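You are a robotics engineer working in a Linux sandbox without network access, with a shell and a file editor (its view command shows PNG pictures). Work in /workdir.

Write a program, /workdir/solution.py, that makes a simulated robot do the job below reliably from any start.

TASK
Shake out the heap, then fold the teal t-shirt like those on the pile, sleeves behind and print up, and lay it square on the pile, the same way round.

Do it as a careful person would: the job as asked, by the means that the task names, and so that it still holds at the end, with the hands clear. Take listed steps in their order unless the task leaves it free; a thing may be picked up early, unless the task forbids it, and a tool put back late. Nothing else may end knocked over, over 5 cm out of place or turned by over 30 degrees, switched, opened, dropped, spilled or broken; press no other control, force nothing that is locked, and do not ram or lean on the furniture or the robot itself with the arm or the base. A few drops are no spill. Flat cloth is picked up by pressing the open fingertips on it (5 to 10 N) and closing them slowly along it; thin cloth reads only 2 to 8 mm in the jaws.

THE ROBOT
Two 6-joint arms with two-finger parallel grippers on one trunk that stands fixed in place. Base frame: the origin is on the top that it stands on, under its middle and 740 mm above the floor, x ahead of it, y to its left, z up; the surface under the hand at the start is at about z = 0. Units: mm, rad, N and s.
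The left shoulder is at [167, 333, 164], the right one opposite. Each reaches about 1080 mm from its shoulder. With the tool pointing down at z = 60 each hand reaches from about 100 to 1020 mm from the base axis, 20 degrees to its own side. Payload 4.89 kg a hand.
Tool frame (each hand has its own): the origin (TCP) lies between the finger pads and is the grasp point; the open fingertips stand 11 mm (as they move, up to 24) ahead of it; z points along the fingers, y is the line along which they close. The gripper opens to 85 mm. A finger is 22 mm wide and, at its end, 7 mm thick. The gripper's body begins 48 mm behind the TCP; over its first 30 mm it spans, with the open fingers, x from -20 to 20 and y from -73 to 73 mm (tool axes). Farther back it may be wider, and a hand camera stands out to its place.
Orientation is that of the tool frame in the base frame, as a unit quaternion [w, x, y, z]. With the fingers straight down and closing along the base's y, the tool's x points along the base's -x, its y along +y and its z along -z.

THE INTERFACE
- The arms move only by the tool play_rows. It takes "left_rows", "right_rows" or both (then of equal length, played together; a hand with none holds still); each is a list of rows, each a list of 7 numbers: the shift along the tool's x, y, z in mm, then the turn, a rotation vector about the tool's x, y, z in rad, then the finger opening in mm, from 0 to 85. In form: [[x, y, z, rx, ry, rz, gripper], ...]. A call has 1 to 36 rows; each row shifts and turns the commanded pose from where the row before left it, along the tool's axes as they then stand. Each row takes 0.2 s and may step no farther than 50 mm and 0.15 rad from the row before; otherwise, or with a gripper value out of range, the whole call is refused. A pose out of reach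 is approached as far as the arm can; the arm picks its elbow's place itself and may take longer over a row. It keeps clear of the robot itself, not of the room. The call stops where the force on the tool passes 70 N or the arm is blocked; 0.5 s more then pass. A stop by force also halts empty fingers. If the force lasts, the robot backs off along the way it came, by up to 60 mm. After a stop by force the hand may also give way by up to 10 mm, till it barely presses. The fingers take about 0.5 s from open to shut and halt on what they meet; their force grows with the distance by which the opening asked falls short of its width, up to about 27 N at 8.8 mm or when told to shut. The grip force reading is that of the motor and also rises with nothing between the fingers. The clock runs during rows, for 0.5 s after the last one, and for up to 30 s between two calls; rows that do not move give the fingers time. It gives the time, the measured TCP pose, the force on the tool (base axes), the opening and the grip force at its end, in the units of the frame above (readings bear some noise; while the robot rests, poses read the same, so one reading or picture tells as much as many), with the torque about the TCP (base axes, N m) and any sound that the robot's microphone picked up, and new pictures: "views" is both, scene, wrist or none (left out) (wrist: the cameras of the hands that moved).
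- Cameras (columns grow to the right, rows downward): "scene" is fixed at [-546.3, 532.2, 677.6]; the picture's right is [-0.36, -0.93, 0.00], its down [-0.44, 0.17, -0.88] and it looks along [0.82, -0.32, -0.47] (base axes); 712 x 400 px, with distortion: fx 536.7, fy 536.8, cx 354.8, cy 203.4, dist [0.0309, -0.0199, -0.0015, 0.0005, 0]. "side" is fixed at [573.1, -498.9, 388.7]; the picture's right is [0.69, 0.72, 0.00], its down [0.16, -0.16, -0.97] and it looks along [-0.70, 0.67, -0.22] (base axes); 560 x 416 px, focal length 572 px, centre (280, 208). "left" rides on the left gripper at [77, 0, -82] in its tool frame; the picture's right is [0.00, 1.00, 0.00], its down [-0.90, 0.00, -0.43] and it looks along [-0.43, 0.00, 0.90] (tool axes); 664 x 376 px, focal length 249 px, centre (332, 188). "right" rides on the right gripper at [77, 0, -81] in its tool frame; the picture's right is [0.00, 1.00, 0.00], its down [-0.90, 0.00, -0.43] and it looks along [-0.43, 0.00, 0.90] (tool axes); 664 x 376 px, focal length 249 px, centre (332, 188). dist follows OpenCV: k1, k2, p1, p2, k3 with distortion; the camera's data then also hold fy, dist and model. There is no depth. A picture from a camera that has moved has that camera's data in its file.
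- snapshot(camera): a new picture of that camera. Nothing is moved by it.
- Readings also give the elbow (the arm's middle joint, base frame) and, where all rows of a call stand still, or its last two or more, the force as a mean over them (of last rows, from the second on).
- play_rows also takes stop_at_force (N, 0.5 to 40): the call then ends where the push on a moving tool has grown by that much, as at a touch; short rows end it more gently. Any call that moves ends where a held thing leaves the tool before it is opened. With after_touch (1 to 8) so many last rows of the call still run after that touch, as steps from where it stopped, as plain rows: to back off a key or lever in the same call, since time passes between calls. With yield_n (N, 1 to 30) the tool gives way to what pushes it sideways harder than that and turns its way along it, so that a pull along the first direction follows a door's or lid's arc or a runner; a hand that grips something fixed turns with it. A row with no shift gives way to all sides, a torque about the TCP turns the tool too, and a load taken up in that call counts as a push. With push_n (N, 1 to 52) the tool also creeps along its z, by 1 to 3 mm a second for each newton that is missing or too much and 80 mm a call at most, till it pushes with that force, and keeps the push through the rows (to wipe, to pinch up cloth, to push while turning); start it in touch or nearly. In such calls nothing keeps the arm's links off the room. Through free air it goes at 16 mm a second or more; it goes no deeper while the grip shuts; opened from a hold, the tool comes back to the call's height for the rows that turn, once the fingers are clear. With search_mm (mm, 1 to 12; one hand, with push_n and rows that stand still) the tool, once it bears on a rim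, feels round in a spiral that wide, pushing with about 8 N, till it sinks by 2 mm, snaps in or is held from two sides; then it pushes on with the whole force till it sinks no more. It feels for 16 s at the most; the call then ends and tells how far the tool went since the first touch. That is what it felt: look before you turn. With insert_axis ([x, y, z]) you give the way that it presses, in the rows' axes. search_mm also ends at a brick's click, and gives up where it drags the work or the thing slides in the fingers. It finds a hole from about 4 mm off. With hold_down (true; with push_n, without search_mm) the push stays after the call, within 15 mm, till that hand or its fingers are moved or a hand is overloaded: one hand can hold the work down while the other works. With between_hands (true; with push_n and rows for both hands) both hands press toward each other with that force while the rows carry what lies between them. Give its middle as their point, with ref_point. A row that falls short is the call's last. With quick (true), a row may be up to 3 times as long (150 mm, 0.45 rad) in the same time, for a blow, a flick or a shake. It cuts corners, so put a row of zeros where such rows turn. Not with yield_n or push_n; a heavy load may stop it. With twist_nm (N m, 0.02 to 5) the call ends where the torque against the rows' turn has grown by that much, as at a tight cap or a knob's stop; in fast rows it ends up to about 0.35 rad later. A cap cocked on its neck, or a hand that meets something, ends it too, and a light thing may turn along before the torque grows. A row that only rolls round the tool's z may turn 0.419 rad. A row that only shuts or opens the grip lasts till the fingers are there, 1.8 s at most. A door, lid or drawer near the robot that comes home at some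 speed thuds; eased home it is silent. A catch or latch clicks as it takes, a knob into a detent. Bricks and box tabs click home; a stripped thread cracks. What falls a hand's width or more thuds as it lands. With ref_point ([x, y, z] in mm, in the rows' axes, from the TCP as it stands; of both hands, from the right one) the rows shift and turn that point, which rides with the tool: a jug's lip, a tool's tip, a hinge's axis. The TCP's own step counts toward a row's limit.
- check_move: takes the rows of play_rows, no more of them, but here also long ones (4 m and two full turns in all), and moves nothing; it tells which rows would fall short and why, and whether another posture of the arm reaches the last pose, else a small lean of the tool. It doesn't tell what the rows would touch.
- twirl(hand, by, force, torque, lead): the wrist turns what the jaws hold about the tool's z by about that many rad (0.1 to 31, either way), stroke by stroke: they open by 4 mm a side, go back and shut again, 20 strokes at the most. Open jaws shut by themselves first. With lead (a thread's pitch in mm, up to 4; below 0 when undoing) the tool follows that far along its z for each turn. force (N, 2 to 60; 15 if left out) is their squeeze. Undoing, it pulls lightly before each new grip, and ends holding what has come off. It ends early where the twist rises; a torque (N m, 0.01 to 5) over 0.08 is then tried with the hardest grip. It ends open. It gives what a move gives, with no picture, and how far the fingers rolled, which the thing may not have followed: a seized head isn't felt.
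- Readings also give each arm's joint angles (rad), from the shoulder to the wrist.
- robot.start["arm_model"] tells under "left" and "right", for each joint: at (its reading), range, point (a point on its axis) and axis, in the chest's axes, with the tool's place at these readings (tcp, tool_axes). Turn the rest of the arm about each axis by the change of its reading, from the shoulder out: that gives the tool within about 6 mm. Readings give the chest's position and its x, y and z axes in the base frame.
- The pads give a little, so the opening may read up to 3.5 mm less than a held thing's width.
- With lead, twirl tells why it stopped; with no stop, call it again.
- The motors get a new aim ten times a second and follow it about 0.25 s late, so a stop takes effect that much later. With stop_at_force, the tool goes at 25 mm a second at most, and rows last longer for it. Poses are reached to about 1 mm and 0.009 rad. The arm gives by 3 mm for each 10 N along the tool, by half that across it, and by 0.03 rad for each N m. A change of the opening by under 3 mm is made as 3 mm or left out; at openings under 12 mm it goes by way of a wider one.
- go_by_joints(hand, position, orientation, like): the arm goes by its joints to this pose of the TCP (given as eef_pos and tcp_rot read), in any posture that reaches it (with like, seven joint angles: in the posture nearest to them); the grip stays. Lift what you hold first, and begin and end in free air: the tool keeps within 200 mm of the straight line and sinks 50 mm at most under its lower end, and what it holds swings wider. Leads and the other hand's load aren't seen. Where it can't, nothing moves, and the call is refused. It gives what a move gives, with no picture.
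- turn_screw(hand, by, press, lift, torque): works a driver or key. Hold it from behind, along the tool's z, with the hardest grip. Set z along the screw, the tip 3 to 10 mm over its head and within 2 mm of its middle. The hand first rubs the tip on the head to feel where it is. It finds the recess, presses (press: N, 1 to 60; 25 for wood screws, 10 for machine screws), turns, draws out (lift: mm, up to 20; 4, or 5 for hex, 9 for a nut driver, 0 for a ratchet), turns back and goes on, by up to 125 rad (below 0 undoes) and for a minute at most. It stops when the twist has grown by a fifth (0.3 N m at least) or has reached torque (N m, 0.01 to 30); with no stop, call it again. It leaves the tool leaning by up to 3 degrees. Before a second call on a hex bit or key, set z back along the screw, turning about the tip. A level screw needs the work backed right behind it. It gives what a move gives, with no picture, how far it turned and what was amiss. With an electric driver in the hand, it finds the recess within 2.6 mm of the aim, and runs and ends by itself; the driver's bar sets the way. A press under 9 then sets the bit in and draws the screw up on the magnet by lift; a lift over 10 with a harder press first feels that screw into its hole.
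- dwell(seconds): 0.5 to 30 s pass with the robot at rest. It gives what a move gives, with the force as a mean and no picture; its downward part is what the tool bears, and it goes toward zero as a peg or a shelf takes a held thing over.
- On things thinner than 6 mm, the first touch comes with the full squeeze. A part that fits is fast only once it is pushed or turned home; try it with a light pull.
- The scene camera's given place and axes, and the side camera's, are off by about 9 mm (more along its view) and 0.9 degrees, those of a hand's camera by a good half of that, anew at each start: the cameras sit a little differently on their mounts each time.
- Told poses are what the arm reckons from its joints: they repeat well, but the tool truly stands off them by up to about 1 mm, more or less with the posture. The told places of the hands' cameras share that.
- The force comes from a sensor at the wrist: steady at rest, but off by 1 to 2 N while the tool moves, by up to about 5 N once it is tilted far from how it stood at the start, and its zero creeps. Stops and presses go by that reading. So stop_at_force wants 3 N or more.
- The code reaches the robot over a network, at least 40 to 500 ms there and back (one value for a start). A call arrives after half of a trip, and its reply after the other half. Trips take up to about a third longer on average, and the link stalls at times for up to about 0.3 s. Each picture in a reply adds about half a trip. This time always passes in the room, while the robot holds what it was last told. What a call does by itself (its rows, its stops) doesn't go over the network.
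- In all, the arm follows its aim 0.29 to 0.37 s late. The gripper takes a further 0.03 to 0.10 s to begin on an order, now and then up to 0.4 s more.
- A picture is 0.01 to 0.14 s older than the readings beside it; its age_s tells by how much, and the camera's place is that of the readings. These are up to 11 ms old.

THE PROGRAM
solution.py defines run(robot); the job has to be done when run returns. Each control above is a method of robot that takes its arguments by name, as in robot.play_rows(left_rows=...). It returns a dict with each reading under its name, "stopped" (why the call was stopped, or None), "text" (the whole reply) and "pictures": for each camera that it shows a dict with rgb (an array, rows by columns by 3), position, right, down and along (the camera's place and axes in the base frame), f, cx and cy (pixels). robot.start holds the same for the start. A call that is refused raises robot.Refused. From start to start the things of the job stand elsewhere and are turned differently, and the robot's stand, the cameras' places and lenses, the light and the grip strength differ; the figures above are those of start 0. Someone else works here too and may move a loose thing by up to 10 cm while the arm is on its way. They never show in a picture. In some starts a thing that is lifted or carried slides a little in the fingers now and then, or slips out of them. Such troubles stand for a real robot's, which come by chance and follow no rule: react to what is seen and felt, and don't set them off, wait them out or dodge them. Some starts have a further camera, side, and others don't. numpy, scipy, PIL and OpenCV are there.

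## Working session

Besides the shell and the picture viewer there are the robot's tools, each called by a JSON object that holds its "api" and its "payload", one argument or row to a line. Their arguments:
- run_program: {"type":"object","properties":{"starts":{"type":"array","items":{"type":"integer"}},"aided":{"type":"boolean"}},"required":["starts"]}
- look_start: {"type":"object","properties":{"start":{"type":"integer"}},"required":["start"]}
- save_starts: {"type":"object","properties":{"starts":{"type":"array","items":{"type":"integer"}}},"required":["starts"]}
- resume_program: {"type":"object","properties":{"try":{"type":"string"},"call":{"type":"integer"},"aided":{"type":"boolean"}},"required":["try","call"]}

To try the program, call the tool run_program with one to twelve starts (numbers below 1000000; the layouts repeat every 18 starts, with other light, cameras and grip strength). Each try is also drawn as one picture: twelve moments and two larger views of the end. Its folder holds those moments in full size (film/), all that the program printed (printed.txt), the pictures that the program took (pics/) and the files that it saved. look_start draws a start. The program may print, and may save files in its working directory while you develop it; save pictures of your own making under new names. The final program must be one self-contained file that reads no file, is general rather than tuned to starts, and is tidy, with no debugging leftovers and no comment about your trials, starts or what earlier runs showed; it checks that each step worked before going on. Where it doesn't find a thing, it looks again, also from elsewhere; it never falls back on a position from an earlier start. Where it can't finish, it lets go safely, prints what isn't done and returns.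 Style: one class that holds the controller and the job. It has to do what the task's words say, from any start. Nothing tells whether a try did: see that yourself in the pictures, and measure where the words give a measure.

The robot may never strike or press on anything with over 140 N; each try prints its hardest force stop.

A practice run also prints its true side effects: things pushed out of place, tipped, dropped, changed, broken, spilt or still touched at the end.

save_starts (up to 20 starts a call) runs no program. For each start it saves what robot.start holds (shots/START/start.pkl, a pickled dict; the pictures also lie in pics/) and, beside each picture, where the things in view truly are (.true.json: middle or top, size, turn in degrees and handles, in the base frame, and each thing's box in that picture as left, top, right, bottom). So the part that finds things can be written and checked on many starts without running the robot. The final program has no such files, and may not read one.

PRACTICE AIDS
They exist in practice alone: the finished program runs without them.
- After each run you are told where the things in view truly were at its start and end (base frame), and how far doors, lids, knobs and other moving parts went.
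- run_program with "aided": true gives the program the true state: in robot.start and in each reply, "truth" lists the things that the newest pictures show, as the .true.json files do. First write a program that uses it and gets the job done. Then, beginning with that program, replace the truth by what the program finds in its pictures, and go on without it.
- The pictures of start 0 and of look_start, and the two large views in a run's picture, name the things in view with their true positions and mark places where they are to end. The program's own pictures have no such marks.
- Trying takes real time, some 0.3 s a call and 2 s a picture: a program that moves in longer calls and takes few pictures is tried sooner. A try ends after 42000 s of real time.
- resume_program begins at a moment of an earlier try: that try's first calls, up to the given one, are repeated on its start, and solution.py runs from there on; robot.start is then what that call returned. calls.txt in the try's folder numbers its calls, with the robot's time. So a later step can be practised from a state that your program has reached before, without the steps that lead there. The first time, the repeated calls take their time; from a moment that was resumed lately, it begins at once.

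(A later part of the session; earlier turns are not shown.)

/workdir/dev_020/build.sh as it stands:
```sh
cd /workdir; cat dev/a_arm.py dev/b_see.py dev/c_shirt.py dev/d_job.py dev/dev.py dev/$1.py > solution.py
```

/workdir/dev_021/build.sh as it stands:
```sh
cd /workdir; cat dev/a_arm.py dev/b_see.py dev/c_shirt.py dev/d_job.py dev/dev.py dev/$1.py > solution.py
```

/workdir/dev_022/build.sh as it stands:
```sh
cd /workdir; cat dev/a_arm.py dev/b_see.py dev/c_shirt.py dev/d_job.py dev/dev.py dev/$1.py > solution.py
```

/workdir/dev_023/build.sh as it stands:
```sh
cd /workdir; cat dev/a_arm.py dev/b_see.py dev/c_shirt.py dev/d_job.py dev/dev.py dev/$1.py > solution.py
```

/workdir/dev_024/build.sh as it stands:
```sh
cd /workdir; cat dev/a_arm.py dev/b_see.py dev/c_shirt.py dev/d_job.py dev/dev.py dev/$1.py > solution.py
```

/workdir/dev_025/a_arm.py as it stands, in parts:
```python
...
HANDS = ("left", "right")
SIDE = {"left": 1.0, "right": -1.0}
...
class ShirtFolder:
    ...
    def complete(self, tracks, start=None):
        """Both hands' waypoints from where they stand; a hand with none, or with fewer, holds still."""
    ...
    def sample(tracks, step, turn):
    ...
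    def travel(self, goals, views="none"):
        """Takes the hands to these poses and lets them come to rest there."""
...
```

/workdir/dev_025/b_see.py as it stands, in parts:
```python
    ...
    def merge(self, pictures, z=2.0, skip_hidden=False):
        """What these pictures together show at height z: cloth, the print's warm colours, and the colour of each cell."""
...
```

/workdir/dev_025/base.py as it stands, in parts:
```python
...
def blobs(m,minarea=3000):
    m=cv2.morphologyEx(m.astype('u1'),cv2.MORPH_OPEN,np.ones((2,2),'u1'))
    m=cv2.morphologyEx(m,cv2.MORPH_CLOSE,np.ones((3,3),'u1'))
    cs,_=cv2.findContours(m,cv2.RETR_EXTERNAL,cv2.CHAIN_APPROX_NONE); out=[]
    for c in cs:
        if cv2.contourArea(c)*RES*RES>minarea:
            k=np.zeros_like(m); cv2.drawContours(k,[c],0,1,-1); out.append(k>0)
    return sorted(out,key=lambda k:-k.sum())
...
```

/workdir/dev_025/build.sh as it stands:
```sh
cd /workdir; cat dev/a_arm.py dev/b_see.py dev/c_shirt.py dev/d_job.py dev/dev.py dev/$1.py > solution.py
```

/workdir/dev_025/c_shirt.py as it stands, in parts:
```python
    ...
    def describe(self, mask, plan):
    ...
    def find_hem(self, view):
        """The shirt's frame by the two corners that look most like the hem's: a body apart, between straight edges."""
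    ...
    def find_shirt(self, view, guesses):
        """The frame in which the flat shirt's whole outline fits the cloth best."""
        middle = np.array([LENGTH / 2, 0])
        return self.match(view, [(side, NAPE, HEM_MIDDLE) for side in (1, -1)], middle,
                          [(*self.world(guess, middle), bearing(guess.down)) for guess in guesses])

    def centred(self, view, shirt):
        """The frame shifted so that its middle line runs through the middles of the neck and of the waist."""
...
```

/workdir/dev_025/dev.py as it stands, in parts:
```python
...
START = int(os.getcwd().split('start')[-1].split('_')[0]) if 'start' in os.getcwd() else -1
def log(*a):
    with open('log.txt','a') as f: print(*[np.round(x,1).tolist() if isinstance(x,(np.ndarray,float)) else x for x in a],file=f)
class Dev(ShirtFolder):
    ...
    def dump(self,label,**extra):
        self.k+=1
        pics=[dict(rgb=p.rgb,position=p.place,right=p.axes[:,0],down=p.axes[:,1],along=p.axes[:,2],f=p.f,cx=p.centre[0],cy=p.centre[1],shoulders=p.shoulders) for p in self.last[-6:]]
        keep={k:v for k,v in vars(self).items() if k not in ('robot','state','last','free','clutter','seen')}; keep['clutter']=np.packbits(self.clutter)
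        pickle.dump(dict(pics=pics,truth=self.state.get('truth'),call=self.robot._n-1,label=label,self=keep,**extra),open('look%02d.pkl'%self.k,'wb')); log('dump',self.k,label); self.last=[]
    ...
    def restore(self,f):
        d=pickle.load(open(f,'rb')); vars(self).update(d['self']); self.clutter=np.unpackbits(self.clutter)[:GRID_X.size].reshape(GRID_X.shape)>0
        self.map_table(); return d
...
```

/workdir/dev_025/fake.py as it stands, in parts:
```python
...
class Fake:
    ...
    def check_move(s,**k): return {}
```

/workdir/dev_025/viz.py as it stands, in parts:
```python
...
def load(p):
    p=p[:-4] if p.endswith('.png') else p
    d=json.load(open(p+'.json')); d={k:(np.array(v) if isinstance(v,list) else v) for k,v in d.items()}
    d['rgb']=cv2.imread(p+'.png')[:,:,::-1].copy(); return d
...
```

```bash
cd /workdir; grep -nE '^(>>|dump|TROUBLE|pile|run|NOT|PINCH|LEAN|placing|END|block)' runs/026_start118/log.txt | cut -c1-200 | uniq -c -f1 | head -100
```

```text
      1 17:pile [298.5, -345.0] -23.4 228.9 201.6 58.3 wall 782.0 site [178.0, 132.0] -32.0 middle 49.0
      1 22:dump 1 
      1 26:>> draw_out
      1 27:PINCH ('right', [267, -65, 0, -30, 0, 0, 0])
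      1 44:dump 2 shake
      1 48:>> open_further
      1 49:PINCH ('right', [534, -147, 0, -74, 0, 0, 0]) ('left', [566, 218, 0, 51, 0, 0, 0])
      1 62:run 510 of 470  w0 t70 z43,43
      1 69:dump 3 open
      1 76:>> lay_by_cuffs
      1 77:pile [298.5, -345.0] -23.4 228.9 201.6 58.3 wall 782.0 site [178.0, 132.0] -32.0 middle 49.0
      1 78:PINCH ('right', [685, -138, 0, -65, 0, 0, 0]) ('left', [454, 226, 0, -59, 0, 0, 0])
      1 91:run 405 of 365  w0 t70 z43,43
      1 98:dump 4 cuffs
      1 105:>> lay_by_diagonal
      1 106:PINCH ('right', [229, -87, 0, 18, 0, 0, 0]) ('left', [692, 143, 0, 26, 0, 0, 0])
      1 119:run 514 of 470  w0 t70 z80,43
      1 128:dump 5 diag
      1 134:>> lay_by_cuffs
      1 135:PINCH ('left', [385, 163, 0, -36, 0, 0, 0]) ('right', [690, -225, 0, -69, 0, 0, 0])
      1 148:run 406 of 365  w0 t70 z80,43
      1 157:dump 6 cuffs
      1 164:>> unfold
      1 165:PINCH ('right', [549, -49, 0, 92, 0, 0, 0]) ('left', [556, 151, 0, -88, 0, 0, 0])
      1 178:dump 7 unfold
      1 185:>> lay_by_cuffs
      1 186:pile [298.5, -345.0] -23.4 228.9 201.6 58.3 wall 782.0 site [178.0, 132.0] -32.0 middle 49.0
      1 187:PINCH ('right', [657, -186, 0, 92, 0, 0, 0]) ('left', [647, 302, 0, 78, 0, 0, 0])
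      1 200:run 391 of 365  w0 t69 z43,80
      1 211:dump 8 cuffs
      1 218:>> unfold
      1 219:PINCH ('left', [393, 107, 0, 57, 0, 0, 0]) ('right', [289, -64, 0, 57, 0, 0, 0])
      1 234:dump 9 unfold
      1 241:>> lay_by_cuffs
      1 242:PINCH ('left', [410, 281, 0, 69, 0, 0, 0]) ('right', [139, -142, 0, 47, 0, 0, 0])
      1 255:run 406 of 365  w0 t70 z80,43
      1 264:dump 10 cuffs
      1 271:>> unfold
      1 272:PINCH ('right', [565, -56, 0, 90, 0, 0, 0]) ('left', [559, 144, 0, -90, 0, 0, 0])
      1 281:TROUBLE stopped in row 4 (left hand): the held thing left the tool; the commanded pose is now the measured one
      1 288:dump 11 unfold!
      1 295:>> unfold
      1 296:PINCH ('right', [605, -65, 0, 93, 0, 0, 0]) ('left', [581, 136, 0, -87, 0, 0, 0])
      1 309:dump 12 unfold
      1 316:>> lay_by_cuffs
      1 317:pile [298.5, -345.0] -23.4 228.9 201.6 58.3 wall 782.0 site [186.0, 8.0] 14.0 middle 49.0
      1 318:PINCH ('right', [656, -194, 0, -77, 0, 0, 0]) ('left', [636, 276, 0, 77, 0, 0, 0])
      1 331:run 391 of 365  w0 t25 z80,23
      1 340:dump 13 cuffs
      1 347:>> unfold
      1 348:PINCH ('left', [340, 155, 0, -74, 0, 0, 0]) ('right', [392, -39, 0, 106, 0, 0, 0])
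      1 361:dump 14 unfold
      1 368:>> lay_by_cuffs
      1 369:PINCH ('left', [225, 283, 0, -68, -4, 11, 0]) ('right', [365, -200, 0, 95, 0, 0, 0])
      1 382:run 406 of 365  w0 t70 z80,43
      1 391:dump 15 cuffs
      1 398:>> unfold
      1 399:PINCH ('right', [551, -56, 0, 89, 0, 0, 0]) ('left', [563, 144, 0, -91, 0, 0, 0])
      1 412:dump 16 unfold
      1 419:>> lay_by_cuffs
      1 420:pile [298.5, -345.0] -23.4 228.9 201.6 58.3 wall 782.0 site [186.0, 8.0] 14.0 middle 49.0
      1 421:PINCH ('right', [651, -194, 0, -78, 0, 0, 0]) ('left', [649, 285, 0, 70, 0, 0, 0])
      1 436:run 391 of 365  w0 t25 z80,23
      1 445:dump 17 cuffs
      1 452:>> unfold
      1 453:PINCH ('left', [337, 152, 0, -74, 0, 0, 0]) ('right', [391, -41, 0, 106, 0, 0, 0])
      1 466:dump 18 unfold
      1 475:>> fold_side
      1 476:NOT PERMITTED
      1 477:PINCH ('right', [233, 264, 0, 187, -13, -2, 0]) ('left', [573, 288, 0, 31, 19, 11, 0])
      1 490:dump 19 fold
      1 497:>> fold_side
      1 498:PINCH ('right', [371, -185, 0, 19, 0, 0, 0]) ('left', [650, 14, 0, 19, 0, 0, 0])
      1 511:dump 20 fold
      1 517:>> fold_half
      1 518:PINCH ('left', [585, 211, 0, -71, 0, 0, 0]) ('right', [627, 81, 0, 109, 0, 0, 0])
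      1 533:dump 21 half
      1 537:block 231.2 203.1 1.0 [[-7.0, 18.5], [-12.1, -24.1], [96.0, 57.3], [120.2, -8.1]] [21.0, 4.7] 37.0
      1 540:placing rise 0.2 printed 1.00 fill 0.99 ext [-116.0, 116.0, -102.0, 102.0] mark [-74.8, 7.1] turn -0.2
      1 543:block 231.2 203.1 1.0 [[-7.0, 18.5], [-12.1, -24.1], [96.0, 57.3], [120.2, -8.1]] [21.0, 4.7] 37.0
      1 544:>> put_on_pile
      1 545:LEAN 30
      7 546:NOT PERMITTED
      1 553:TROUBLE the shirt lies out of reach
      1 560:dump 22 pile!
      1 564:block 231.3 203.6 1.0 [[-7.0, 18.5], [-12.1, -24.1], [96.0, 57.3], [120.2, -8.1]] [21.0, 4.7] 37.0
      1 565:>> put_on_pile
      1 566:LEAN 30
      7 567:NOT PERMITTED
      1 574:TROUBLE the shirt lies out of reach
      1 581:dump 23 pile!
      1 585:block 231.5 202.8 1.0 [[-7.0, 18.5], [-12.1, -24.1], [96.0, 57.3], [120.2, -8.1]] [21.0, 4.7] 37.0
      1 586:>> put_on_pile
      1 587:LEAN 30
      7 588:NOT PERMITTED
      1 595:TROUBLE the shirt lies out of reach
      1 602:dump 24 pile!
      1 606:block 231.2 203.2 1.0 [[-7.0, 18.5], [-12.1, -24.1], [96.0, 57.3], [120.2, -8.1]] [21.0, 4.7] 37.0
      1 607:TROUBLE the shirt lies out of reach
      1 612:placing rise -1.1 printed 1.01 fill 0.99 ext [-116.0, 116.0, -102.0, 102.0] mark [-74.6, 6.6] turn -0.3
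```

```bash
cd /workdir; sed -n 172,240p runs/026_start124/log.txt | cut -c1-260; U1=520 RES=2 COLS=4 python3 dev/sh.py 026:124:7,8,9,10
```

```text
run 408 of 365  w0 t70 z43,43
#94 t=196.3 w=3204  l:[604.4,357.2,12.6,-81.1,-0.4,0.2] F[-0.3,0,0.0] M[-0.05,0,0.01] g3.6 r:[602.9,-160.5,11.7,86.8,-0.2,-0.1] F[-0.3,-0.5,-0.2] M[0.11,-0.02,-0.03] g3.2
   T [[295,298,8],[258,-54,4],[602,-175,13],[603,368,29]] [516,105,8] 0.7 34.0
#95 t=198.2 w=3240  l:[616.4,365.3,57.6,-81.1,0.1,0.1] F[-0.2,-0.3,-0.1] M[0.05,-0.02,-0.02] g29.6 r:[614.7,-169.3,56.4,86.8,-0.2,-0.1] F[0.3,0.1,-0.8] M[-0.01,0.03,-0.01] g29.2
   T [[295,298,7],[259,-54,4],[595,-168,5],[638,357,1]] [516,106,6] 0.7 28.0
#97 t=200.9 w=3245  l:[452.2,236.8,491,0.3,-9.3,0.1] F[0.2,0.5,0.2] M[-0.06,0.02,0.02] g85.2 r:[449,-41.8,489.4,-0,-8.9,0.1] F[0.3,-0.1,-0.6] M[0.02,0.05,-0.02] g85.2
   T [[295,298,7],[259,-54,4],[595,-168,5],[638,357,1]] [516,106,6] 0.7 28.0
dump 7 cuffs
LOOK area 131172.0 open 0.7 top 28.0 ink 472
hem (10, [759.0, 72.0], 174)
sleeves []
shirt [757.4, 78.4] 175 0.5
misfit [] 45296.0 29188.0 0.0
flap (True, [[129.0, 95.0], [140.0, -105.0], [247.0, 103.0], [241.0, -98.0]]) up True
>> unfold
PINCH ('right', [532, -6, 0, 87, 0, 0, 0]) ('left', [559, 193, 0, -93, 0, 0, 0])
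#100 t=204.9 w=3250  l:[546.3,192.3,26.9,-93,-0.2,0.2] F[-0.4,-0.3,0.3] M[0.06,-0.06,0.01] g25.6 r:[519.6,-5.8,27.8,87.1,-0.2,0.0] F[0.3,-0.2,-0.5] M[0.03,0.02,-0.01] g26.4
   T [[295,298,7],[259,-54,4],[595,-168,5],[638,357,1]] [516,106,6] 0.7 28.0
#101 t=206.9 w=3273  l:[545.9,193.5,4.7,-92.9,0.1,0.1] F[-0.7,0.4,4.1] M[-0.01,-0.04,0.02] g25.6 r:[519.4,-5.4,3.8,87.1,0.1,-0.2] F[0.5,-0.9,1.4] M[0.04,0.05,-0.01] g26.4
   T [[295,299,7],[259,-54,4],[595,-168,5],[638,357,1]] [516,107,6] 0.7 28.0
#102 t=209.4 w=3344  l:[559,191.9,4.6,-92.6,0.2,-0.4] F[-2.3,-0.8,7.7] M[0.02,0,0.01] g1.6 r:[531.7,-4.2,2.9,87.2,0.3,0.5] F[-1.2,0.2,6.1] M[0.1,0.04,0.01] g0.0
   T [[304,304,8],[262,-47,5],[590,-168,5],[634,360,2]] [528,112,11] 0.7 26.0
TROUBLE the fingers hold no cloth
#103 t=211.0 w=3380  l:[559,192.6,13.9,-92.6,-0.2,-0.3] F[-0.2,-0.2,-0.2] M[0.05,-0.04,0.01] g40.4 r:[532.4,-5.9,11.8,87.2,0.3,-0.0] F[0.2,-0.1,-0.7] M[0.03,0.03,-0.01] g40.0
   T [[317,303,9],[275,-48,4],[606,-169,5],[643,363,3]] [544,109,6] 0.7 24.0
#104 t=212.7 w=3384  l:[558.3,193.6,159.9,-92.6,-0,-0.3] F[-0.3,-0.2,-0.3] M[0.06,-0.05,-0.01] g40.4 r:[531.6,-6.2,159.6,87.2,0.2,0.1] F[-0.2,-0.3,-0.6] M[0.04,-0.02,0.0] g40.0
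   T [[317,303,9],[275,-48,4],[606,-169,5],[643,363,3]] [544,109,6] 0.7 24.0
#106 t=215.4 w=3387  l:[449.5,237.9,489.5,0,-8.9,0.0] F[0.2,0.1,0.5] M[-0.01,0.02,0.01] g85.2 r:[450.7,-42.9,490.2,0.2,-9.2,0.1] F[0.1,-0.2,-0.5] M[0.04,0.04,-0.03] g85.2
   T [[317,303,9],[275,-48,4],[606,-169,5],[643,363,3]] [544,109,6] 0.7 24.0
dump 8 unfold!
LOOK area 132552.0 open 0.7 top 24.0 ink 615
hem (12, [778.0, 66.0], 173)
sleeves []
shirt [773.8, 73.6] 174 0.4
misfit [] 43512.0 27236.0 100.0
flap (True, [[126.0, 92.0], [134.0, -107.0], [238.0, 97.0], [234.0, -104.0]]) up True
>> unfold
PINCH ('right', [559, -2, 0, 85, 0, 0, 0]) ('left', [588, 196, 0, -95, 0, 0, 0])
#109 t=219.2 w=3391  l:[575.5,197.1,26.9,-95.2,-0.2,-0.1] F[0.3,0.3,0.1] M[-0.04,0.02,0.02] g26.4 r:[546,-1.9,27.3,84.5,-0,-0.2] F[0.4,-0.2,0.3] M[0.03,0.06,0.02] g25.6
   T [[317,303,9],[275,-48,4],[606,-169,5],[643,363,3]] [544,109,6] 0.7 24.0
#110 t=221.1 w=3406  l:[576.3,196.1,4.5,-95.1,0.1,-0.1] F[-0.9,0.5,3.1] M[-0.02,-0.02,0.01] g26.4 r:[545.9,-1.5,3.7,85.1,0.3,-0.2] F[0.4,-0.8,2.4] M[0.01,0.01,0.0] g25.6
   T [[317,303,9],[275,-48,4],[606,-169,5],[643,363,3]] [544,109,6] 0.7 25.0
#111 t=223.7 w=3469  l:[588.3,195.6,4.3,-95.2,0.3,0.3] F[-2.1,-1,7.7] M[-0.01,0.04,-0.01] g0.4 r:[558.8,-1.4,3.6,84.4,-0.4,0.6] F[-1.2,0.6,6.5] M[0.06,0,0.0] g2.0
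   T [[332,309,9],[280,-39,5],[605,-168,5],[645,362,4]] [557,110,17] 0.7 29.0
TROUBLE the fingers hold no cloth
#112 t=225.3 w=3502  l:[588.1,195.9,14.2,-95.2,0.3,0.3] F[-0.1,-0.3,-0.6] M[0.07,-0.01,0.0] g40.4 r:[558.1,-2.2,11.9,84.4,-0.4,0.6] F[0,-0.4,-0.9] M[0.05,0.01,-0.01] g40.0
   T [[330,299,9],[294,-54,4],[628,-168,5],[652,363,4]] [562,108,6] 0.7 24.0
#113 t=227.0 w=3506  l:[587.5,195.2,159.1,-95.2,0.3,0.3] F[-0.1,-0.2,-0.2] M[0.03,-0.01,0.0] g40.4 r:[558.7,-2.8,160.9,84.4,-0.4,0.6] F[0.3,0.1,-0.4] M[0,0.05,-0.02] g40.0
   T [[330,299,9],[294,-54,4],[628,-168,5],[652,363,4]] [562,108,6] 0.7 24.0
#115 t=229.9 w=3509  l:[450.7,239.9,490.9,-0.3,-9.1,-0.1] F[-0.5,0.3,0.0] M[-0.01,-0.06,0.01] g85.2 r:[449.7,-41.1,488.7,0.1,-8.9,-0.2] F[0.4,-0.1,-0.5] M[0.01,0.09,0.0] g85.2
   T [[330,299,9],[294,-54,4],[628,-168,5],[652,363,4]] [562,108,6] 0.7 24.0
dump 9 unfold!
LOOK area 133376.0 open 0.7 top 24.0 ink 680
hem (11, [795.0, 72.0], 174)
sleeves []
shirt [791.2, 75.3] 175 0.4
misfit [] 42900.0 26848.0 164.0
flap (True, [[127.0, 94.0], [130.0, -106.0], [221.0, 94.0], [231.0, -106.0]]) up True
>> unfold
PINCH ('right', [594, -1, 0, 85, 0, 0, 0]) ('left', [606, 199, 0, -95, 0, 0, 0])
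#118 t=233.8 w=3513  l:[591.5,199.5,26.2,-94.9,-0.4,-0.2] F[0.2,0.2,0.0] M[-0.02,0.03,0.02] g26.0 r:[581.6,-0.1,27.4,85.2,-0,-0.2] F[0.8,-0.4,-0.3] M[0.05,0.11,0.0] g26.4
   T [[330,299,9],[294,-54,4],[628,-168,5],[652,363,4]] [562,108,6] 0.7 24.0
#119 t=235.8 w=3529  l:[593.4,200.7,4.5,-94.9,0.4,0.2] F[-1,-0.2,2.7] M[0.02,-0.09,0.02] g26.0 r:[582.1,0.2,3.9,84.6,0.1,-0.1] F[0,-0.6,1.6] M[0.06,0,0.02] g26.4
   T [[330,299,9],[294,-54,4],[628,-168,5],[652,363,4]] [562,107,6] 0.7 24.0
#120 t=238.3 w=3601  l:[605.6,198.2,4.3,-95.4,0.2,-0.3] F[-1.6,-1.3,7.1] M[-0.06,-0.05,0.02] g2.4 r:[594.8,0.1,3.8,85.1,0.1,0.4] F[-1.4,0.7,6.4] M[0.11,0.01,-0.02] g3.2
   T [[334,295,9],[302,-56,4],[627,-168,5],[653,362,4]] [579,104,21] 0.7 31.0
#121 t=241.3 w=3675  l:[763.9,184.7,8.7,-114.4,30.5,-0.5] F[-1.4,-1.3,4.5] M[0.06,-0.07,0.06] g2.4 r:[738.3,-15.6,7.8,91.3,17.2,-0.3] F[-0.6,0.3,2.5] M[0.04,-0.01,0.0] g3.2
   T [[349,299,9],[313,-54,4],[677,-167,11],[721,347,7]] [731,88,19] 0.9 31.0
#122 t=245.9 w=3778 stopped in row 14 (left hand): the arm w l:[772.6,183.6,15.2,-172,57.7,-9.5] F[-0.8,-1.4,-1.0] M[0.05,-0.28,0.08] g26.8 r:[747.1,-16.9,13,130,39.5,0.9] F[0.1,0.8,2.0] M[-0.09,0.03,0.01] g29.2 the left forearm leant on something, up to 21 N
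```

```bash
cd /workdir; grep -nE '^(>>|dump|TROUBLE|pile|run|NOT|PINCH|LEAN|placing|END|block)' runs/026_start118/log.txt | cut -c1-200 | uniq -c -f1 | tail -n +100; grep -n -i "check_move" runs/026_start118/calls.txt | sed -n 1,3p | cut -c1-300; ls runs/026_start118; cat tmp/dry3.py; cat dev/fake.py
```

```text
      1 612:placing rise -1.1 printed 1.01 fill 0.99 ext [-116.0, 116.0, -102.0, 102.0] mark [-74.6, 6.6] turn -0.3
      1 617:dump 25 pile!!
      1 621:>> draw_out
      1 622:PINCH ('left', [339, 157, 0, 59, 0, 0, 0])
      1 639:dump 26 shake
      1 643:>> open_further
      1 644:PINCH ('left', [532, 260, 0, 84, 0, 0, 0]) ('right', [497, -18, 0, 103, 0, 0, 0])
      1 657:run 510 of 470  w0 t70 z43,43
      1 664:dump 27 open
      1 670:>> lay_by_cuffs
      1 671:PINCH ('left', [689, 204, 0, 58, 0, 0, 0]) ('right', [407, 65, 0, 33, 0, 0, 0])
      1 684:run 405 of 365  w0 t70 z43,43
      1 691:dump 28 cuffs
      1 695:>> open_further
      1 696:PINCH ('right', [606, -124, 0, -60, 0, 0, 0]) ('left', [470, 246, 0, -59, 0, 0, 0])
      1 709:run 510 of 470  w0 t70 z43,43
      1 716:dump 29 open
      1 720:>> open_further
      1 721:PINCH ('left', [687, -157, 0, -70, 0, 0, 0]) ('right', [352, -83, 0, 43, 0, 0, 0])
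      1 734:run 510 of 470  w0 t70 z43,43
      1 741:dump 30 open
      1 748:>> lay_by_cuffs
      1 749:pile [298.6, -345.0] -23.6 229.0 201.6 58.5 wall 782.0 site [178.0, 132.0] -32.0 middle 51.0
      1 750:PINCH ('right', [692, 233, 0, 62, 6, 11, 0]) ('left', [220, 148, 0, -1, 0, 0, 0])
      1 763:run 376 of 365  w0 t69 z43,80
      1 774:dump 31 cuffs
      1 781:>> unfold
      1 782:PINCH ('left', [351, 149, 0, 56, 0, 0, 0]) ('right', [241, -18, 0, 56, 0, 0, 0])
      1 797:dump 32 unfold
      1 804:>> lay_by_cuffs
      1 805:>> lay_by_diagonal
      1 806:PINCH ('right', [76, -79, 0, 38, -9, -7, 0]) ('left', [580, 56, 0, 9, 0, 0, 0])
      1 819:run 514 of 470  w0 t70 z80,43
      1 828:dump 33 diag
      1 834:>> lay_by_cuffs
      1 835:PINCH ('left', [371, 163, 0, -33, 0, 0, 0]) ('right', [694, -220, 0, -60, 0, 0, 0])
      1 848:run 406 of 365  w0 t70 z80,43
      1 857:dump 34 cuffs
      1 864:>> unfold
      1 865:PINCH ('right', [564, -46, 0, 92, 0, 0, 0]) ('left', [553, 154, 0, -88, 0, 0, 0])
      1 878:dump 35 unfold
      1 885:>> lay_by_cuffs
      1 886:pile [298.6, -345.0] -23.6 229.0 201.6 58.5 wall 782.0 site [186.0, 8.0] 14.0 middle 51.0
      1 887:PINCH ('right', [645, -198, 0, 94, 0, 0, 0]) ('left', [633, 302, 0, 80, 0, 0, 0])
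      1 902:run 391 of 365  w0 t18 z80,20
      1 911:dump 36 cuffs
      1 918:>> unfold
      1 919:PINCH ('left', [327, 147, 0, -75, 0, 0, 0]) ('right', [379, -46, 0, 105, 0, 0, 0])
      1 932:dump 37 unfold
      1 941:>> fold_side
      1 942:PINCH ('right', [226, 265, 0, 184, -13, -1, 0]) ('left', [578, 275, 0, 16, 6, 2, 0])
      1 955:dump 38 fold
      1 962:>> fold_side
      1 963:PINCH ('right', [346, -193, 0, 28, -19, -10, 0]) ('left', [644, -8, 0, 16, 0, 0, 0])
      1 976:dump 39 fold
      1 982:>> fold_half
      1 983:PINCH ('left', [593, 202, 0, -74, 0, 0, 0]) ('right', [625, 62, 0, 106, 0, 0, 0])
      1 998:dump 40 half
      1 1002:block 233.6 194.7 1.0 [[-8.4, 40.2], [-3.8, -34.9], [85.0, 39.7], [101.0, -28.3]] [10.5, 0.6] 39.0
      1 1005:placing rise -0.2 printed 1.01 fill 0.99 ext [-116.0, 116.0, -102.0, 102.0] mark [-75.0, 6.7] turn -0.3
      1 1008:block 233.6 194.7 1.0 [[-8.4, 40.2], [-3.8, -34.9], [85.0, 39.7], [101.0, -28.3]] [10.5, 0.6] 39.0
      1 1009:>> put_on_pile
      1 1010:LEAN 30
      6 1011:NOT PERMITTED
      1 1017:TROUBLE the shirt lies out of reach
      1 1024:dump 41 pile!
      1 1028:block 234.0 194.8 1.0 [[-8.4, 40.2], [-3.8, -34.9], [85.0, 39.7], [101.0, -28.3]] [10.5, 0.6] 39.0
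      1 1029:>> put_on_pile
      1 1030:LEAN 30
      6 1031:NOT PERMITTED
      1 1037:TROUBLE the shirt lies out of reach
      1 1044:dump 42 pile!
      1 1048:block 233.7 195.1 1.0 [[-8.4, 40.2], [-3.8, -34.9], [85.0, 39.7], [101.0, -28.3]] [10.5, 0.6] 39.0
      1 1049:>> put_on_pile
      1 1050:LEAN 30
      4 1051:NOT PERMITTED
      1 1055:PINCH ('left', [331, 128, 0, 106, 0, 0, 0]) ('right', [366, -6, 0, 106, -4, 13, 0])
      1 1066:run 212 of 197  w0 t44 z99,99
      1 1077:placing rise 23.9 printed 1.01 fill 0.95 ext [-117.0, 124.0, -107.0, 110.0] mark [-57.0, -4.8] turn -0.6
      1 1078:dump 43 end
      1 1082:END a top 92.0 corners [[119.2, -93.8], [95.5, 111.1], [-115.1, 80.5], [-112.0, -97.4]] [75.0, 76.0, 77.0, 84.0] hem [[109.8, 56.2], [110.7, -64.7]] neck [117.4, 9.3] 67.0
1:1 0.1 s check_move
3:3 1.9 s check_move
5:5 4.1 s check_move
a_left.png
a_right.png
calls.txt
film
film.png
log.txt
look01.pkl
look02.pkl
look03.pkl
look04.pkl
look05.pkl
look06.pkl
look07.pkl
look08.pkl
look09.pkl
look10.pkl
look11.pkl
look12.pkl
look13.pkl
look14.pkl
look15.pkl
look16.pkl
look17.pkl
look18.pkl
look19.pkl
look20.pkl
look21.pkl
look22.pkl
look23.pkl
look24.pkl
look25.pkl
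look26.pkl
look27.pkl
look28.pkl
look29.pkl
look30.pkl
look31.pkl
look32.pkl
look33.pkl
look34.pkl
look35.pkl
look36.pkl
look37.pkl
look38.pkl
look39.pkl
look40.pkl
look41.pkl
look42.pkl
look43.pkl
pics
printed.txt
solution.py
import sys; A=sys.argv[1:]; sys.argv=['x']; sys.path.insert(0,'/workdir/tmp')
from dry2 import *
TEE=np.array([(122,274),(205,222),(199,178),(484,173),(484,-173),(199,-178),(205,-222),(122,-274)],float)
def tee(J,end,go,uv=TEE):
    sh=NS(top=np.array(end)+122*np.array(go),down=-np.array(go)); v=mkview(J,sh.top,bearing(sh.down),uv); return v,sh,J.find_cuffs(v,sh)
Dev.stretch=lambda J,line:556
_lo=Dev.lay_out
def lay_out(J,v,c,end=None,go=(1,0),*a,**k):
    ok=_lo(J,v,c,end,go,*a,**k)
    if ok: J.info+=' go%d'%bearing(go); J.lastlay=(end,np.array(go))
    return ok
Dev.lay_out=lay_out
def lay(J,r,name,src,flip,up,uv=TEE):
    v,sh,c=tee(J,*src,uv); J.lastlay=None
    step(J,r,name,lambda:J.lay_by_cuffs(v,c,flip,up)); return J.lastlay
def unf(J,r,src):
    v,sh,c=tee(J,*src); fl=NS(crease={s:J.world(sh,(122,90*s)) for s in (1,-1)},edges={s:J.world(sh,(220,90*s)) for s in (1,-1)})
    step(J,r,'unfold',lambda:J.unfold(fl))
if __name__=='__main__':
  for s in map(int,A[1].split(',')):
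    r,J=setup(s); sh=J.site; print('\ns',s,'site',J.site.top,round(bearing(J.site.down)),'free',*[round(float(J.lookup(J.free,J.landmark(sh,CUFF,k)))) for k in (1,-1)],end='')
    far=(np.array([min(J.wall-65,680),J.middle]),heading(0))
    if 'k' in A[0]: site=lay(J,r,'AK',far,True,True); site and unf(J,r,site)
    if 'a' in A[0]: a=lay(J,r,'AF',far,False,True); a and unf(J,r,a); a and lay(J,r,'>site',a,True,True,TEMPL)
    if 'c' in A[0]:
        c=lay(J,r,'BK',far,False,False); c and lay(J,r,'>site',c,True,True)
        c=lay(J,r,'BF',far,True,False); c and unf(J,r,c); c and lay(J,r,'>site',c,True,True,TEMPL)
    suite(J,r,A[0])
    if 'x' in A[0]:
        Dev.closeup=lambda J,t:None; step(J,r,'pat',lambda:pat(J)); step(J,r,'clear',lambda:J.draw_out([J.corner_spot(NS(point=J.pile.centre-10*J.pile.axis,outward=J.pile.axis),0,50,72)]))
  print()
"""Kinematic stand-in for the robot: no cloth; replays given pictures."""
import numpy as np, pickle, sys
from scipy.spatial.transform import Rotation as Rot
sys.path.insert(0,'/workdir/dev')
import kin
class Fake:
    class Refused(Exception): pass
    def __init__(s,start=0,looks=None):
        s.start=pickle.load(open(f'/workdir/shots/{start}/start.pkl','rb')); s.st=dict(s.start); s._n=1; s.looks=looks or []; s.t=0
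        s.q={h:np.array(s.start[h+'_joint angles'])[kin.IDX] for h in ('left','right')}
    def play_rows(s,left_rows=None,right_rows=None,views='none',quick=False,**kw):
        s._n+=1; st=dict(s.st); st['stopped']=None; st['text']=''
        for h,rows in (('left',left_rows),('right',right_rows)):
            if rows is None: continue
            assert len(rows)<=36
            w,x,y,z=st[h+'_tcp_rot']; R=Rot.from_quat([x,y,z,w]).as_matrix(); p=np.array(st[h+'_eef_pos'],float)
            for k,r in enumerate(rows):
                assert np.linalg.norm(r[:3])<=(150 if quick else 50) and np.linalg.norm(r[3:6])<=(.45 if quick else .15),(r,quick)
                assert not(quick and 'push_n' in kw)
                p=p+R@r[:3]; R=R@Rot.from_rotvec(r[3:6]).as_matrix()
                s.q[h],e=kin.ik(h,p,R,s.q[h])
                if e>3: print('   IK FAIL',h,p.round(),e)
                if 'stop_at_force' in kw and abs(r[2])<1 and k>=3: break
            x,y,z,w=Rot.from_matrix(R).as_quat(); st[h+'_tcp_rot']=[w,x,y,z]; st[h+'_eef_pos']=p.tolist(); st[h+'_grip_width']=max(rows[-1][6],4.)
            st[h+'_joint angles']=np.insert(s.q[h],2,0).tolist(); n=len(rows)
        s.t+=n*.2+.8; st['time_s']=s.t
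        if views!='none' and s.looks:
            L=s.looks.pop(0) if len(s.looks)>1 else s.looks[0]; st['pictures']=L['pictures']; st['truth']=L['truth']
        s.st=st; return st
    def check_move(s,**k): return {}
```

```bash
cd /workdir; cat tmp/atsite.py; cat tmp/dry2.py; cat tmp/t96.py; grep -c "NOT PERM" runs/02[346]_start*/log.txt | tr '\n' ' '
```

```text
import sys,glob,pickle,numpy as np,os
sys.path.insert(0,'/workdir/dev'); os.chdir('/workdir/tmp')
exec(''.join(open('/workdir/dev/'+f).read() for f in ('a_arm.py','b_see.py','c_shirt.py','d_job.py')))
import fake
def load(f):
    d=pickle.load(open(f,'rb')); J=ShirtFolder(fake.Fake(int(f.split('start')[1].split('/')[0].split('_')[0])%18)); vars(J).update(d['self']); J.clutter=np.unpackbits(J.clutter)[:GRID_X.size].reshape(GRID_X.shape)>0; J.map_table()
    pics=[SimpleNamespace(rgb=c['rgb'],f=c['f'],centre=np.array([c['cx'],c['cy']]),place=c['position'],axes=np.column_stack([c['right'],c['down'],c['along']])) for c in d['pics']]
    for i,p in enumerate(pics):
        pair=pics[i//2*2:i//2*2+2]; tz=[(-0.43*q.axes[:,1]+0.9*q.axes[:,2]) for q in pair]; tx=[(-0.9*q.axes[:,1]-0.43*q.axes[:,2]) for q in pair]
        p.shoulders=d['pics'][i].get('shoulders') or [J.skeleton(h,np.array([*(q.place-77*x+106*z),0,*np.degrees(z[:2]),85]))[0][0,[-4,-2]] for h,q,z,x in zip(HANDS,pair,tz,tx)]
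    plan=J.merge(pics,skip_hidden=True); J.pics=pics
    return J,J.describe(J.blobs(plan.cloth)[0],plan),d
if __name__=='__main__':
  for r in sys.argv[1:]:
    for dd in sorted(glob.glob(f'/workdir/runs/{r}_start*'),key=lambda d:int(d.split('start')[1])%18):
        L=[l for l in open(dd+'/log.txt') if l.startswith(('run','dump'))]
        for f in sorted(glob.glob(dd+'/look*.pkl')):
            d=pickle.load(open(f,'rb'))
            if not d['label'].startswith('unfold'): continue
            J,v,d=load(f); hem=J.find_hem(v)
            if not hem or not J.at_site(hem): continue
            s=J.find_shirt(v,[hem]); o=J.misfit(v,s); c=J.centred(v,s); k=int(f[-6:-4]); i=[j for j,l in enumerate(L) if l.startswith('dump %d '%k)][0]; run=[l for l in L[:i] if l.startswith('run')][-1].strip()
            print(dd[-6:].split('t')[-1],'L%d'%(int(dd.split('start')[1])%18),k,J.site.top,round(bearing(J.site.down)),'|',run,'| cuffmid',J.local(J.site,J.world(s,(120,0))).round()-[120,0],'hem',J.local(J.site,J.world(s,(484,0))).round()-[484,0],'mm',o.missing_middle,'top',round(J.local(s,v.rim)[:,0].min()))
import sys,os,runpy,pickle,time,json,glob
import numpy as np, cv2
from types import SimpleNamespace as NS
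os.makedirs('/workdir/tmp/start1',exist_ok=True); os.chdir('/workdir/tmp/start1'); sys.path.insert(0,'/workdir/dev')
import fake
open('log.txt','w').close()
src=open('/workdir/solution.py').read()
G={'__name__':'sol'}; exec(compile(src,'solution.py','exec'),G); globals().update({k:v for k,v in G.items() if k not in('__name__','time','os','glob')})
PILES={7:(259,-248,-73),0:(381,-218,-70),1:(270,-270,-92),2:(429,-318,-101),3:(323,-231,-117),4:(344,-334,-94),5:(372,-346,-90),6:(315,-322,-94),8:(334,-367,-95),9:(309,-350,-80),10:(298,-344,-114),11:(290,-273,-90),13:(312,-374,-88),14:(246,-202,-119),15:(449,-352,-74),16:(313,-284,-81),17:(265,-257,-80)}
TUBS={7:(411,600,-5),0:(311,527,12),1:(329,591,-1),2:(394,498,-7),3:(334,581,0),4:(364,486,-1),5:(337,472,9),6:(416,493,9),10:(417,449,10),11:(409,612,0),14:(324,590,10),15:(394,482,23),17:(401,588,-17)}
TEMPL=np.vstack([OUTLINE,OUTLINE[::-1]*[1,-1]])
def poly(J,pts):
    return cv2.fillPoly(np.zeros(GRID_X.shape,np.uint8),[J.index(pts)[:,::-1].astype(np.int32)],1)>0
def mkview(J,top,ang,uv=TEMPL,ink=False):
    d=heading(ang); pts=np.array(top)+uv@np.array([d,across(d)]); m=poly(J,pts)
    k=poly(J,np.array(top)+np.array([(110,-60),(110,60),(225,60),(225,-60)])@np.array([d,across(d)])) if ink else m&False
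    c=np.dstack([0.15+0.8*k,0.5+0*k,0.5+0*k]); return J.describe(m,NS(colour=c,seen=m|True))
TUBS.update({8:(391,487,1),9:(397,485,-2),12:(409,533,-12),13:(381,520,-4),16:(362,497,14)})
LAY=pickle.load(open('/workdir/tmp/layouts.pkl','rb'))
def setup(s,grow=3):
    r=fake.Fake(s); J=Dev(r); J.pile=LAY[s]['pile']; J.wall=LAY[s]['wall']
    tx,ty,ta=TUBS[s]; tub=J.filled(J.box(NS(centre=np.array([tx,ty]),axis=heading(ta),length=288,width=218),grow))
    J.clutter=np.maximum.accumulate(tub|(GRID_Y>600),axis=1); J.clutter[:100]|=J.clutter[100]; J.clutter_top=62
    J.map_table(); J.choose_site(); return r,J
def step(J,r,name,f):
    t=time.process_time(); t0=r.t; J.ran=0; J.info=''
    J.play({h:[J.vary(J.pose(h),z=max(J.pose(h)[2],160),grip=85)] for h in HANDS},check=False)
    try: J.photograph0({h:(450,J.middle+140*SIDE[h],490,0,-9,0) for h in HANDS})
    except Trouble as e: print('  [look]',e,end='')
    try: res=f(); msg='ok'
    except Trouble as e: msg='FAIL '+str(e); res=None
    print(f' {name}:{(J.info if msg=="ok" else msg) if res is not False else "NO"}'+(f'[{J.ran}]' if J.ran else '')+(f'({time.process_time()-t:.0f}s)' if time.process_time()-t>4 else ''),end='',flush=True); return res
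_p=Dev.pinch; _r=Dev.release
def pinch(J,plan,*a,**k):
    J.info=' '+''.join(h[0] for h in plan.grasps)+'/'.join('%d'%np.linalg.norm(g[LEAN]) for g in plan.grasps.values()); _p(J,plan,*a,**k)
def release(J,w,*a,**k):
    J.info+='>'+'/'.join('%d'%np.linalg.norm(J.pose(h)[LEAN]) for h in HANDS); _r(J,w,*a,**k)
_s=Dev.smooth_off
def smooth_off(J,go):
    f=lambda:' '+'|'.join('%d,%d,%d'%(wrap(p[YAW]-bearing(go)-90*SIDE[h]),p[LEAN]@go,p[LEAN]@across(go)) for h,p in J.poses().items())
    J.info+=' L%d'%J.L+f(); _s(J,go); J.info+=f()+' r%d'%J.room(J.poses()).min()
Dev.smooth_off=smooth_off
Dev.pinch=pinch; Dev.release=release
def photograph0(self,goals):
    goals = self.ease({h: [[*goals[h], 85.0] if h in goals else self.rest(h)] for h in HANDS})
    self.travel({h: goals[h][0] for h in HANDS})
Dev.photograph0=photograph0

STRIP=np.array([(13,0),(0,56),(22,99),(482,95),(482,-95),(22,-99),(0,-56)],float); HALFV=STRIP.copy(); HALFV[3:5,0]=244
def side_at_site(J,v,sh,side,up=False):
    cuff,corner=(J.corner_near(v,J.landmark(sh,k,side),60) for k in (CUFF,HEM))
    ends_on=-side if up else side
    a,b=(J.landmark(J.site,k,ends_on) for k in (CUFF,HEM)); go=ends_on*across(unit(b-a)); end=(a+b)/2-12*go
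    return J.lay_out(v,[cuff,corner][::ends_on],end,go,515,taut=False,sided=True)
def suite(J,r,what):
    a=bearing(J.site.down); sh=J.site; v=mkview(J,sh.top,a)
    if 's' in what:
        for side in (1,-1): step(J,r,'lay%+d'%side,lambda:side_at_site(J,v,sh,side))
    if 'u' in what:
        for side in (1,-1): step(J,r,'flip%+d'%side,lambda:side_at_site(J,v,sh,side,True))
    if 't' in what:
        t=NS(top=np.array([min(J.wall-65,680)+125,J.middle]),down=heading(180)); vt=mkview(J,t.top,180,np.vstack([OUTLINE[4:],OUTLINE[:3:-1]*[1,-1]]))
        for up in (0,1):
            for side in (1,-1): step(J,r,'T%d%+d'%(up,side),lambda:side_at_site(J,vt,t,side,up))
    if 'f' in what:
        for side in (1,-1): step(J,r,'fold%+d'%side,lambda:J.fold_side(v,sh,side))
    if 'b' in what: step(J,r,'half',lambda:J.fold_half(mkview(J,sh.top,a,STRIP),sh))
    if 'p' in what:
        step(J,r,'pile',lambda:J.put_on_pile(mkview(J,sh.top,a,HALFV),sh))
if __name__=='__main__':
  for s in map(int,sys.argv[2].split(',')) if len(sys.argv)>2 else sorted(PILES):
    r,J=setup(s)
    if len(sys.argv)>3: x,y,a=eval(sys.argv[3]); J.site=NS(top=np.array([x,y],float),down=heading(a))
    print('\ns',s,'site',J.site.top,round(bearing(J.site.down)),'mid',J.middle,end=''); suite(J,r,sys.argv[1])
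  print()
import sys; sys.path.insert(0,'/workdir/tmp')
from atsite import *
_p=ShirtFolder.pinch
def pinch(J,plan): print({h:(g.round().tolist(),plan.spot_of[h].opening,plan.spot_of[h].layers) for h,g in plan.grasps.items()}); _p(J,plan)
ShirtFolder.pinch=pinch
for s,a,b,f in ((96,21,23,lambda J,v,sh:J.fold_half(v,sh)),(100,9,10,lambda J,v,sh:J.fold_side(v,sh,-1)),(100,19,20,lambda J,v,sh:J.fold_side(v,sh,-1))):
    J,v,d=load(f'/workdir/runs/024_start{s}/look{a:02d}.pkl'); sh=J.centred(v,J.find_shirt(v,[J.find_hem(v)]))
    J,v,d=load(f'/workdir/runs/024_start{s}/look{b:02d}.pkl')
    J.travel({h:np.array([450,J.middle+140*SIDE[h],490,0,-9,0,85]) for h in HANDS})
    print(s,f(J,v,sh))
runs/023_start72/log.txt:2 runs/023_start74/log.txt:4 runs/023_start75/log.txt:42 runs/023_start76/log.txt:0 runs/023_start77/log.txt:0 runs/023_start79/log.txt:0 runs/023_start82/log.txt:1 runs/023_start84/log.txt:0 runs/023_start86/log.txt:0 runs/023_start87/log.txt:0 runs/023_start88/log.txt:0 runs/023_start89/log.txt:0 runs/024_start100/log.txt:11 runs/024_start101/log.txt:0 runs/024_start103/log.txt:0 runs/024_start104/log.txt:0 runs/024_start107/log.txt:2 runs/024_start90/log.txt:0 runs/024_start91/log.txt:0 runs/024_start93/log.txt:4 runs/024_start96/log.txt:0 runs/024_start97/log.txt:0 runs/024_start98/log.txt:0 runs/024_start99/log.txt:1 runs/026_start108/log.txt:0 runs/026_start109/log.txt:0 runs/026_start110/log.txt:1 runs/026_start111/log.txt:14 runs/026_start112/log.txt:0 runs/026_start113/log.txt:0 runs/026_start114/log.txt:0 runs/026_start118/log.txt:38 runs/026_start120/log.txt:0 runs/026_start122/log.txt:0 runs/026_start123/log.txt:0 runs/026_start124/log.txt:0 
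```

View /workdir/tmp/m.png

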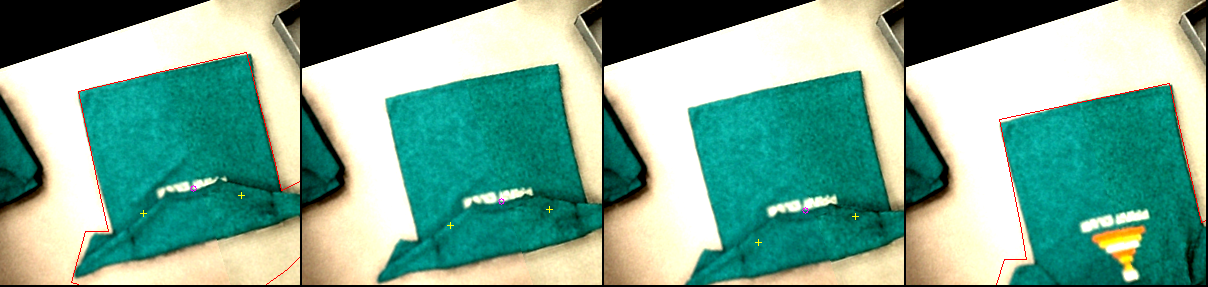

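```bash
cd /workdir; cp -r dev dev_026; cat > dev/x5.py <<'EOF'
class Planned(Exception): pass
def rebuild(J,f):
    keep=J.mount; d=J.restore(f); J.grip={h:85.0 for h in HANDS}
    pics=[SimpleNamespace(rgb=c['rgb'],f=c['f'],centre=np.array([c['cx'],c['cy']]),place=c['position'],axes=np.column_stack([c['right'],c['down'],c['along']]),shoulders=c.get('shoulders') or []) for c in d['pics']]
    plan=J.merge(pics,skip_hidden=True); return J.describe(J.blobs(plan.cloth)[0],plan)
def permitted(self,tracks):
    full=self.complete(tracks)
    for step in (80,120,200,400):
        rows=self.rows(full,step,step/4)
        if len(rows['left_rows'])<=36: break
    try: reply=self.robot.check_move(**{k:v[:36] for k,v in rows.items()})
    except self.robot.Refused as e: log('REFUSED',e); return True
    bad={k:v for k,v in reply.items() if 'fall short' in k}
    S=self.sample(full,step,step/4); REC.append((S,bad,reply.get('text')))
    if bad: log('NOT',step,reply.get('text'))
    return not bad
REC=[]
Dev.permitted=permitted
def pinch(self,plan): log('PINCH',*[(h,p.round().astype(int).tolist()) for h,p in plan.grasps.items()]); raise Planned()
Dev.pinch=pinch
def run(robot):
    J=Dev(robot); J.travel({h:np.array([450,60+140*SIDE[h],490,0,-9,0,85]) for h in HANDS})
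    D=sorted(glob.glob('/workdir/runs/02[46]_start*')); D=D[START%6::6]
    for dd in D:
        F=sorted(glob.glob(dd+'/look*.pkl')); L=[pickle.load(open(f,'rb'))['label'] for f in F]
        for i,l in enumerate(L):
            if l=='half' and L[i-2:i]==['fold','fold'] and L[i-3]!='fold!':
                v=rebuild(J,F[i-3]); sh=J.centred(v,J.find_shirt(v,[J.find_hem(v)]))
                for k,f in enumerate((partial(J.fold_side,side=1),partial(J.fold_side,side=-1),J.fold_half,J.put_on_pile)):
                    log('CASE',F[i-3+k]); v=rebuild(J,F[i-3+k]); REC.append(F[i-3+k])
                    try: log('RES',f(v,sh))
                    except Planned: pass
                    except Exception: log(traceback.format_exc())
    pickle.dump(REC,open('rec.pkl','wb'))
EOF
sh dev/build.sh x5
```

```text
(no output)
```

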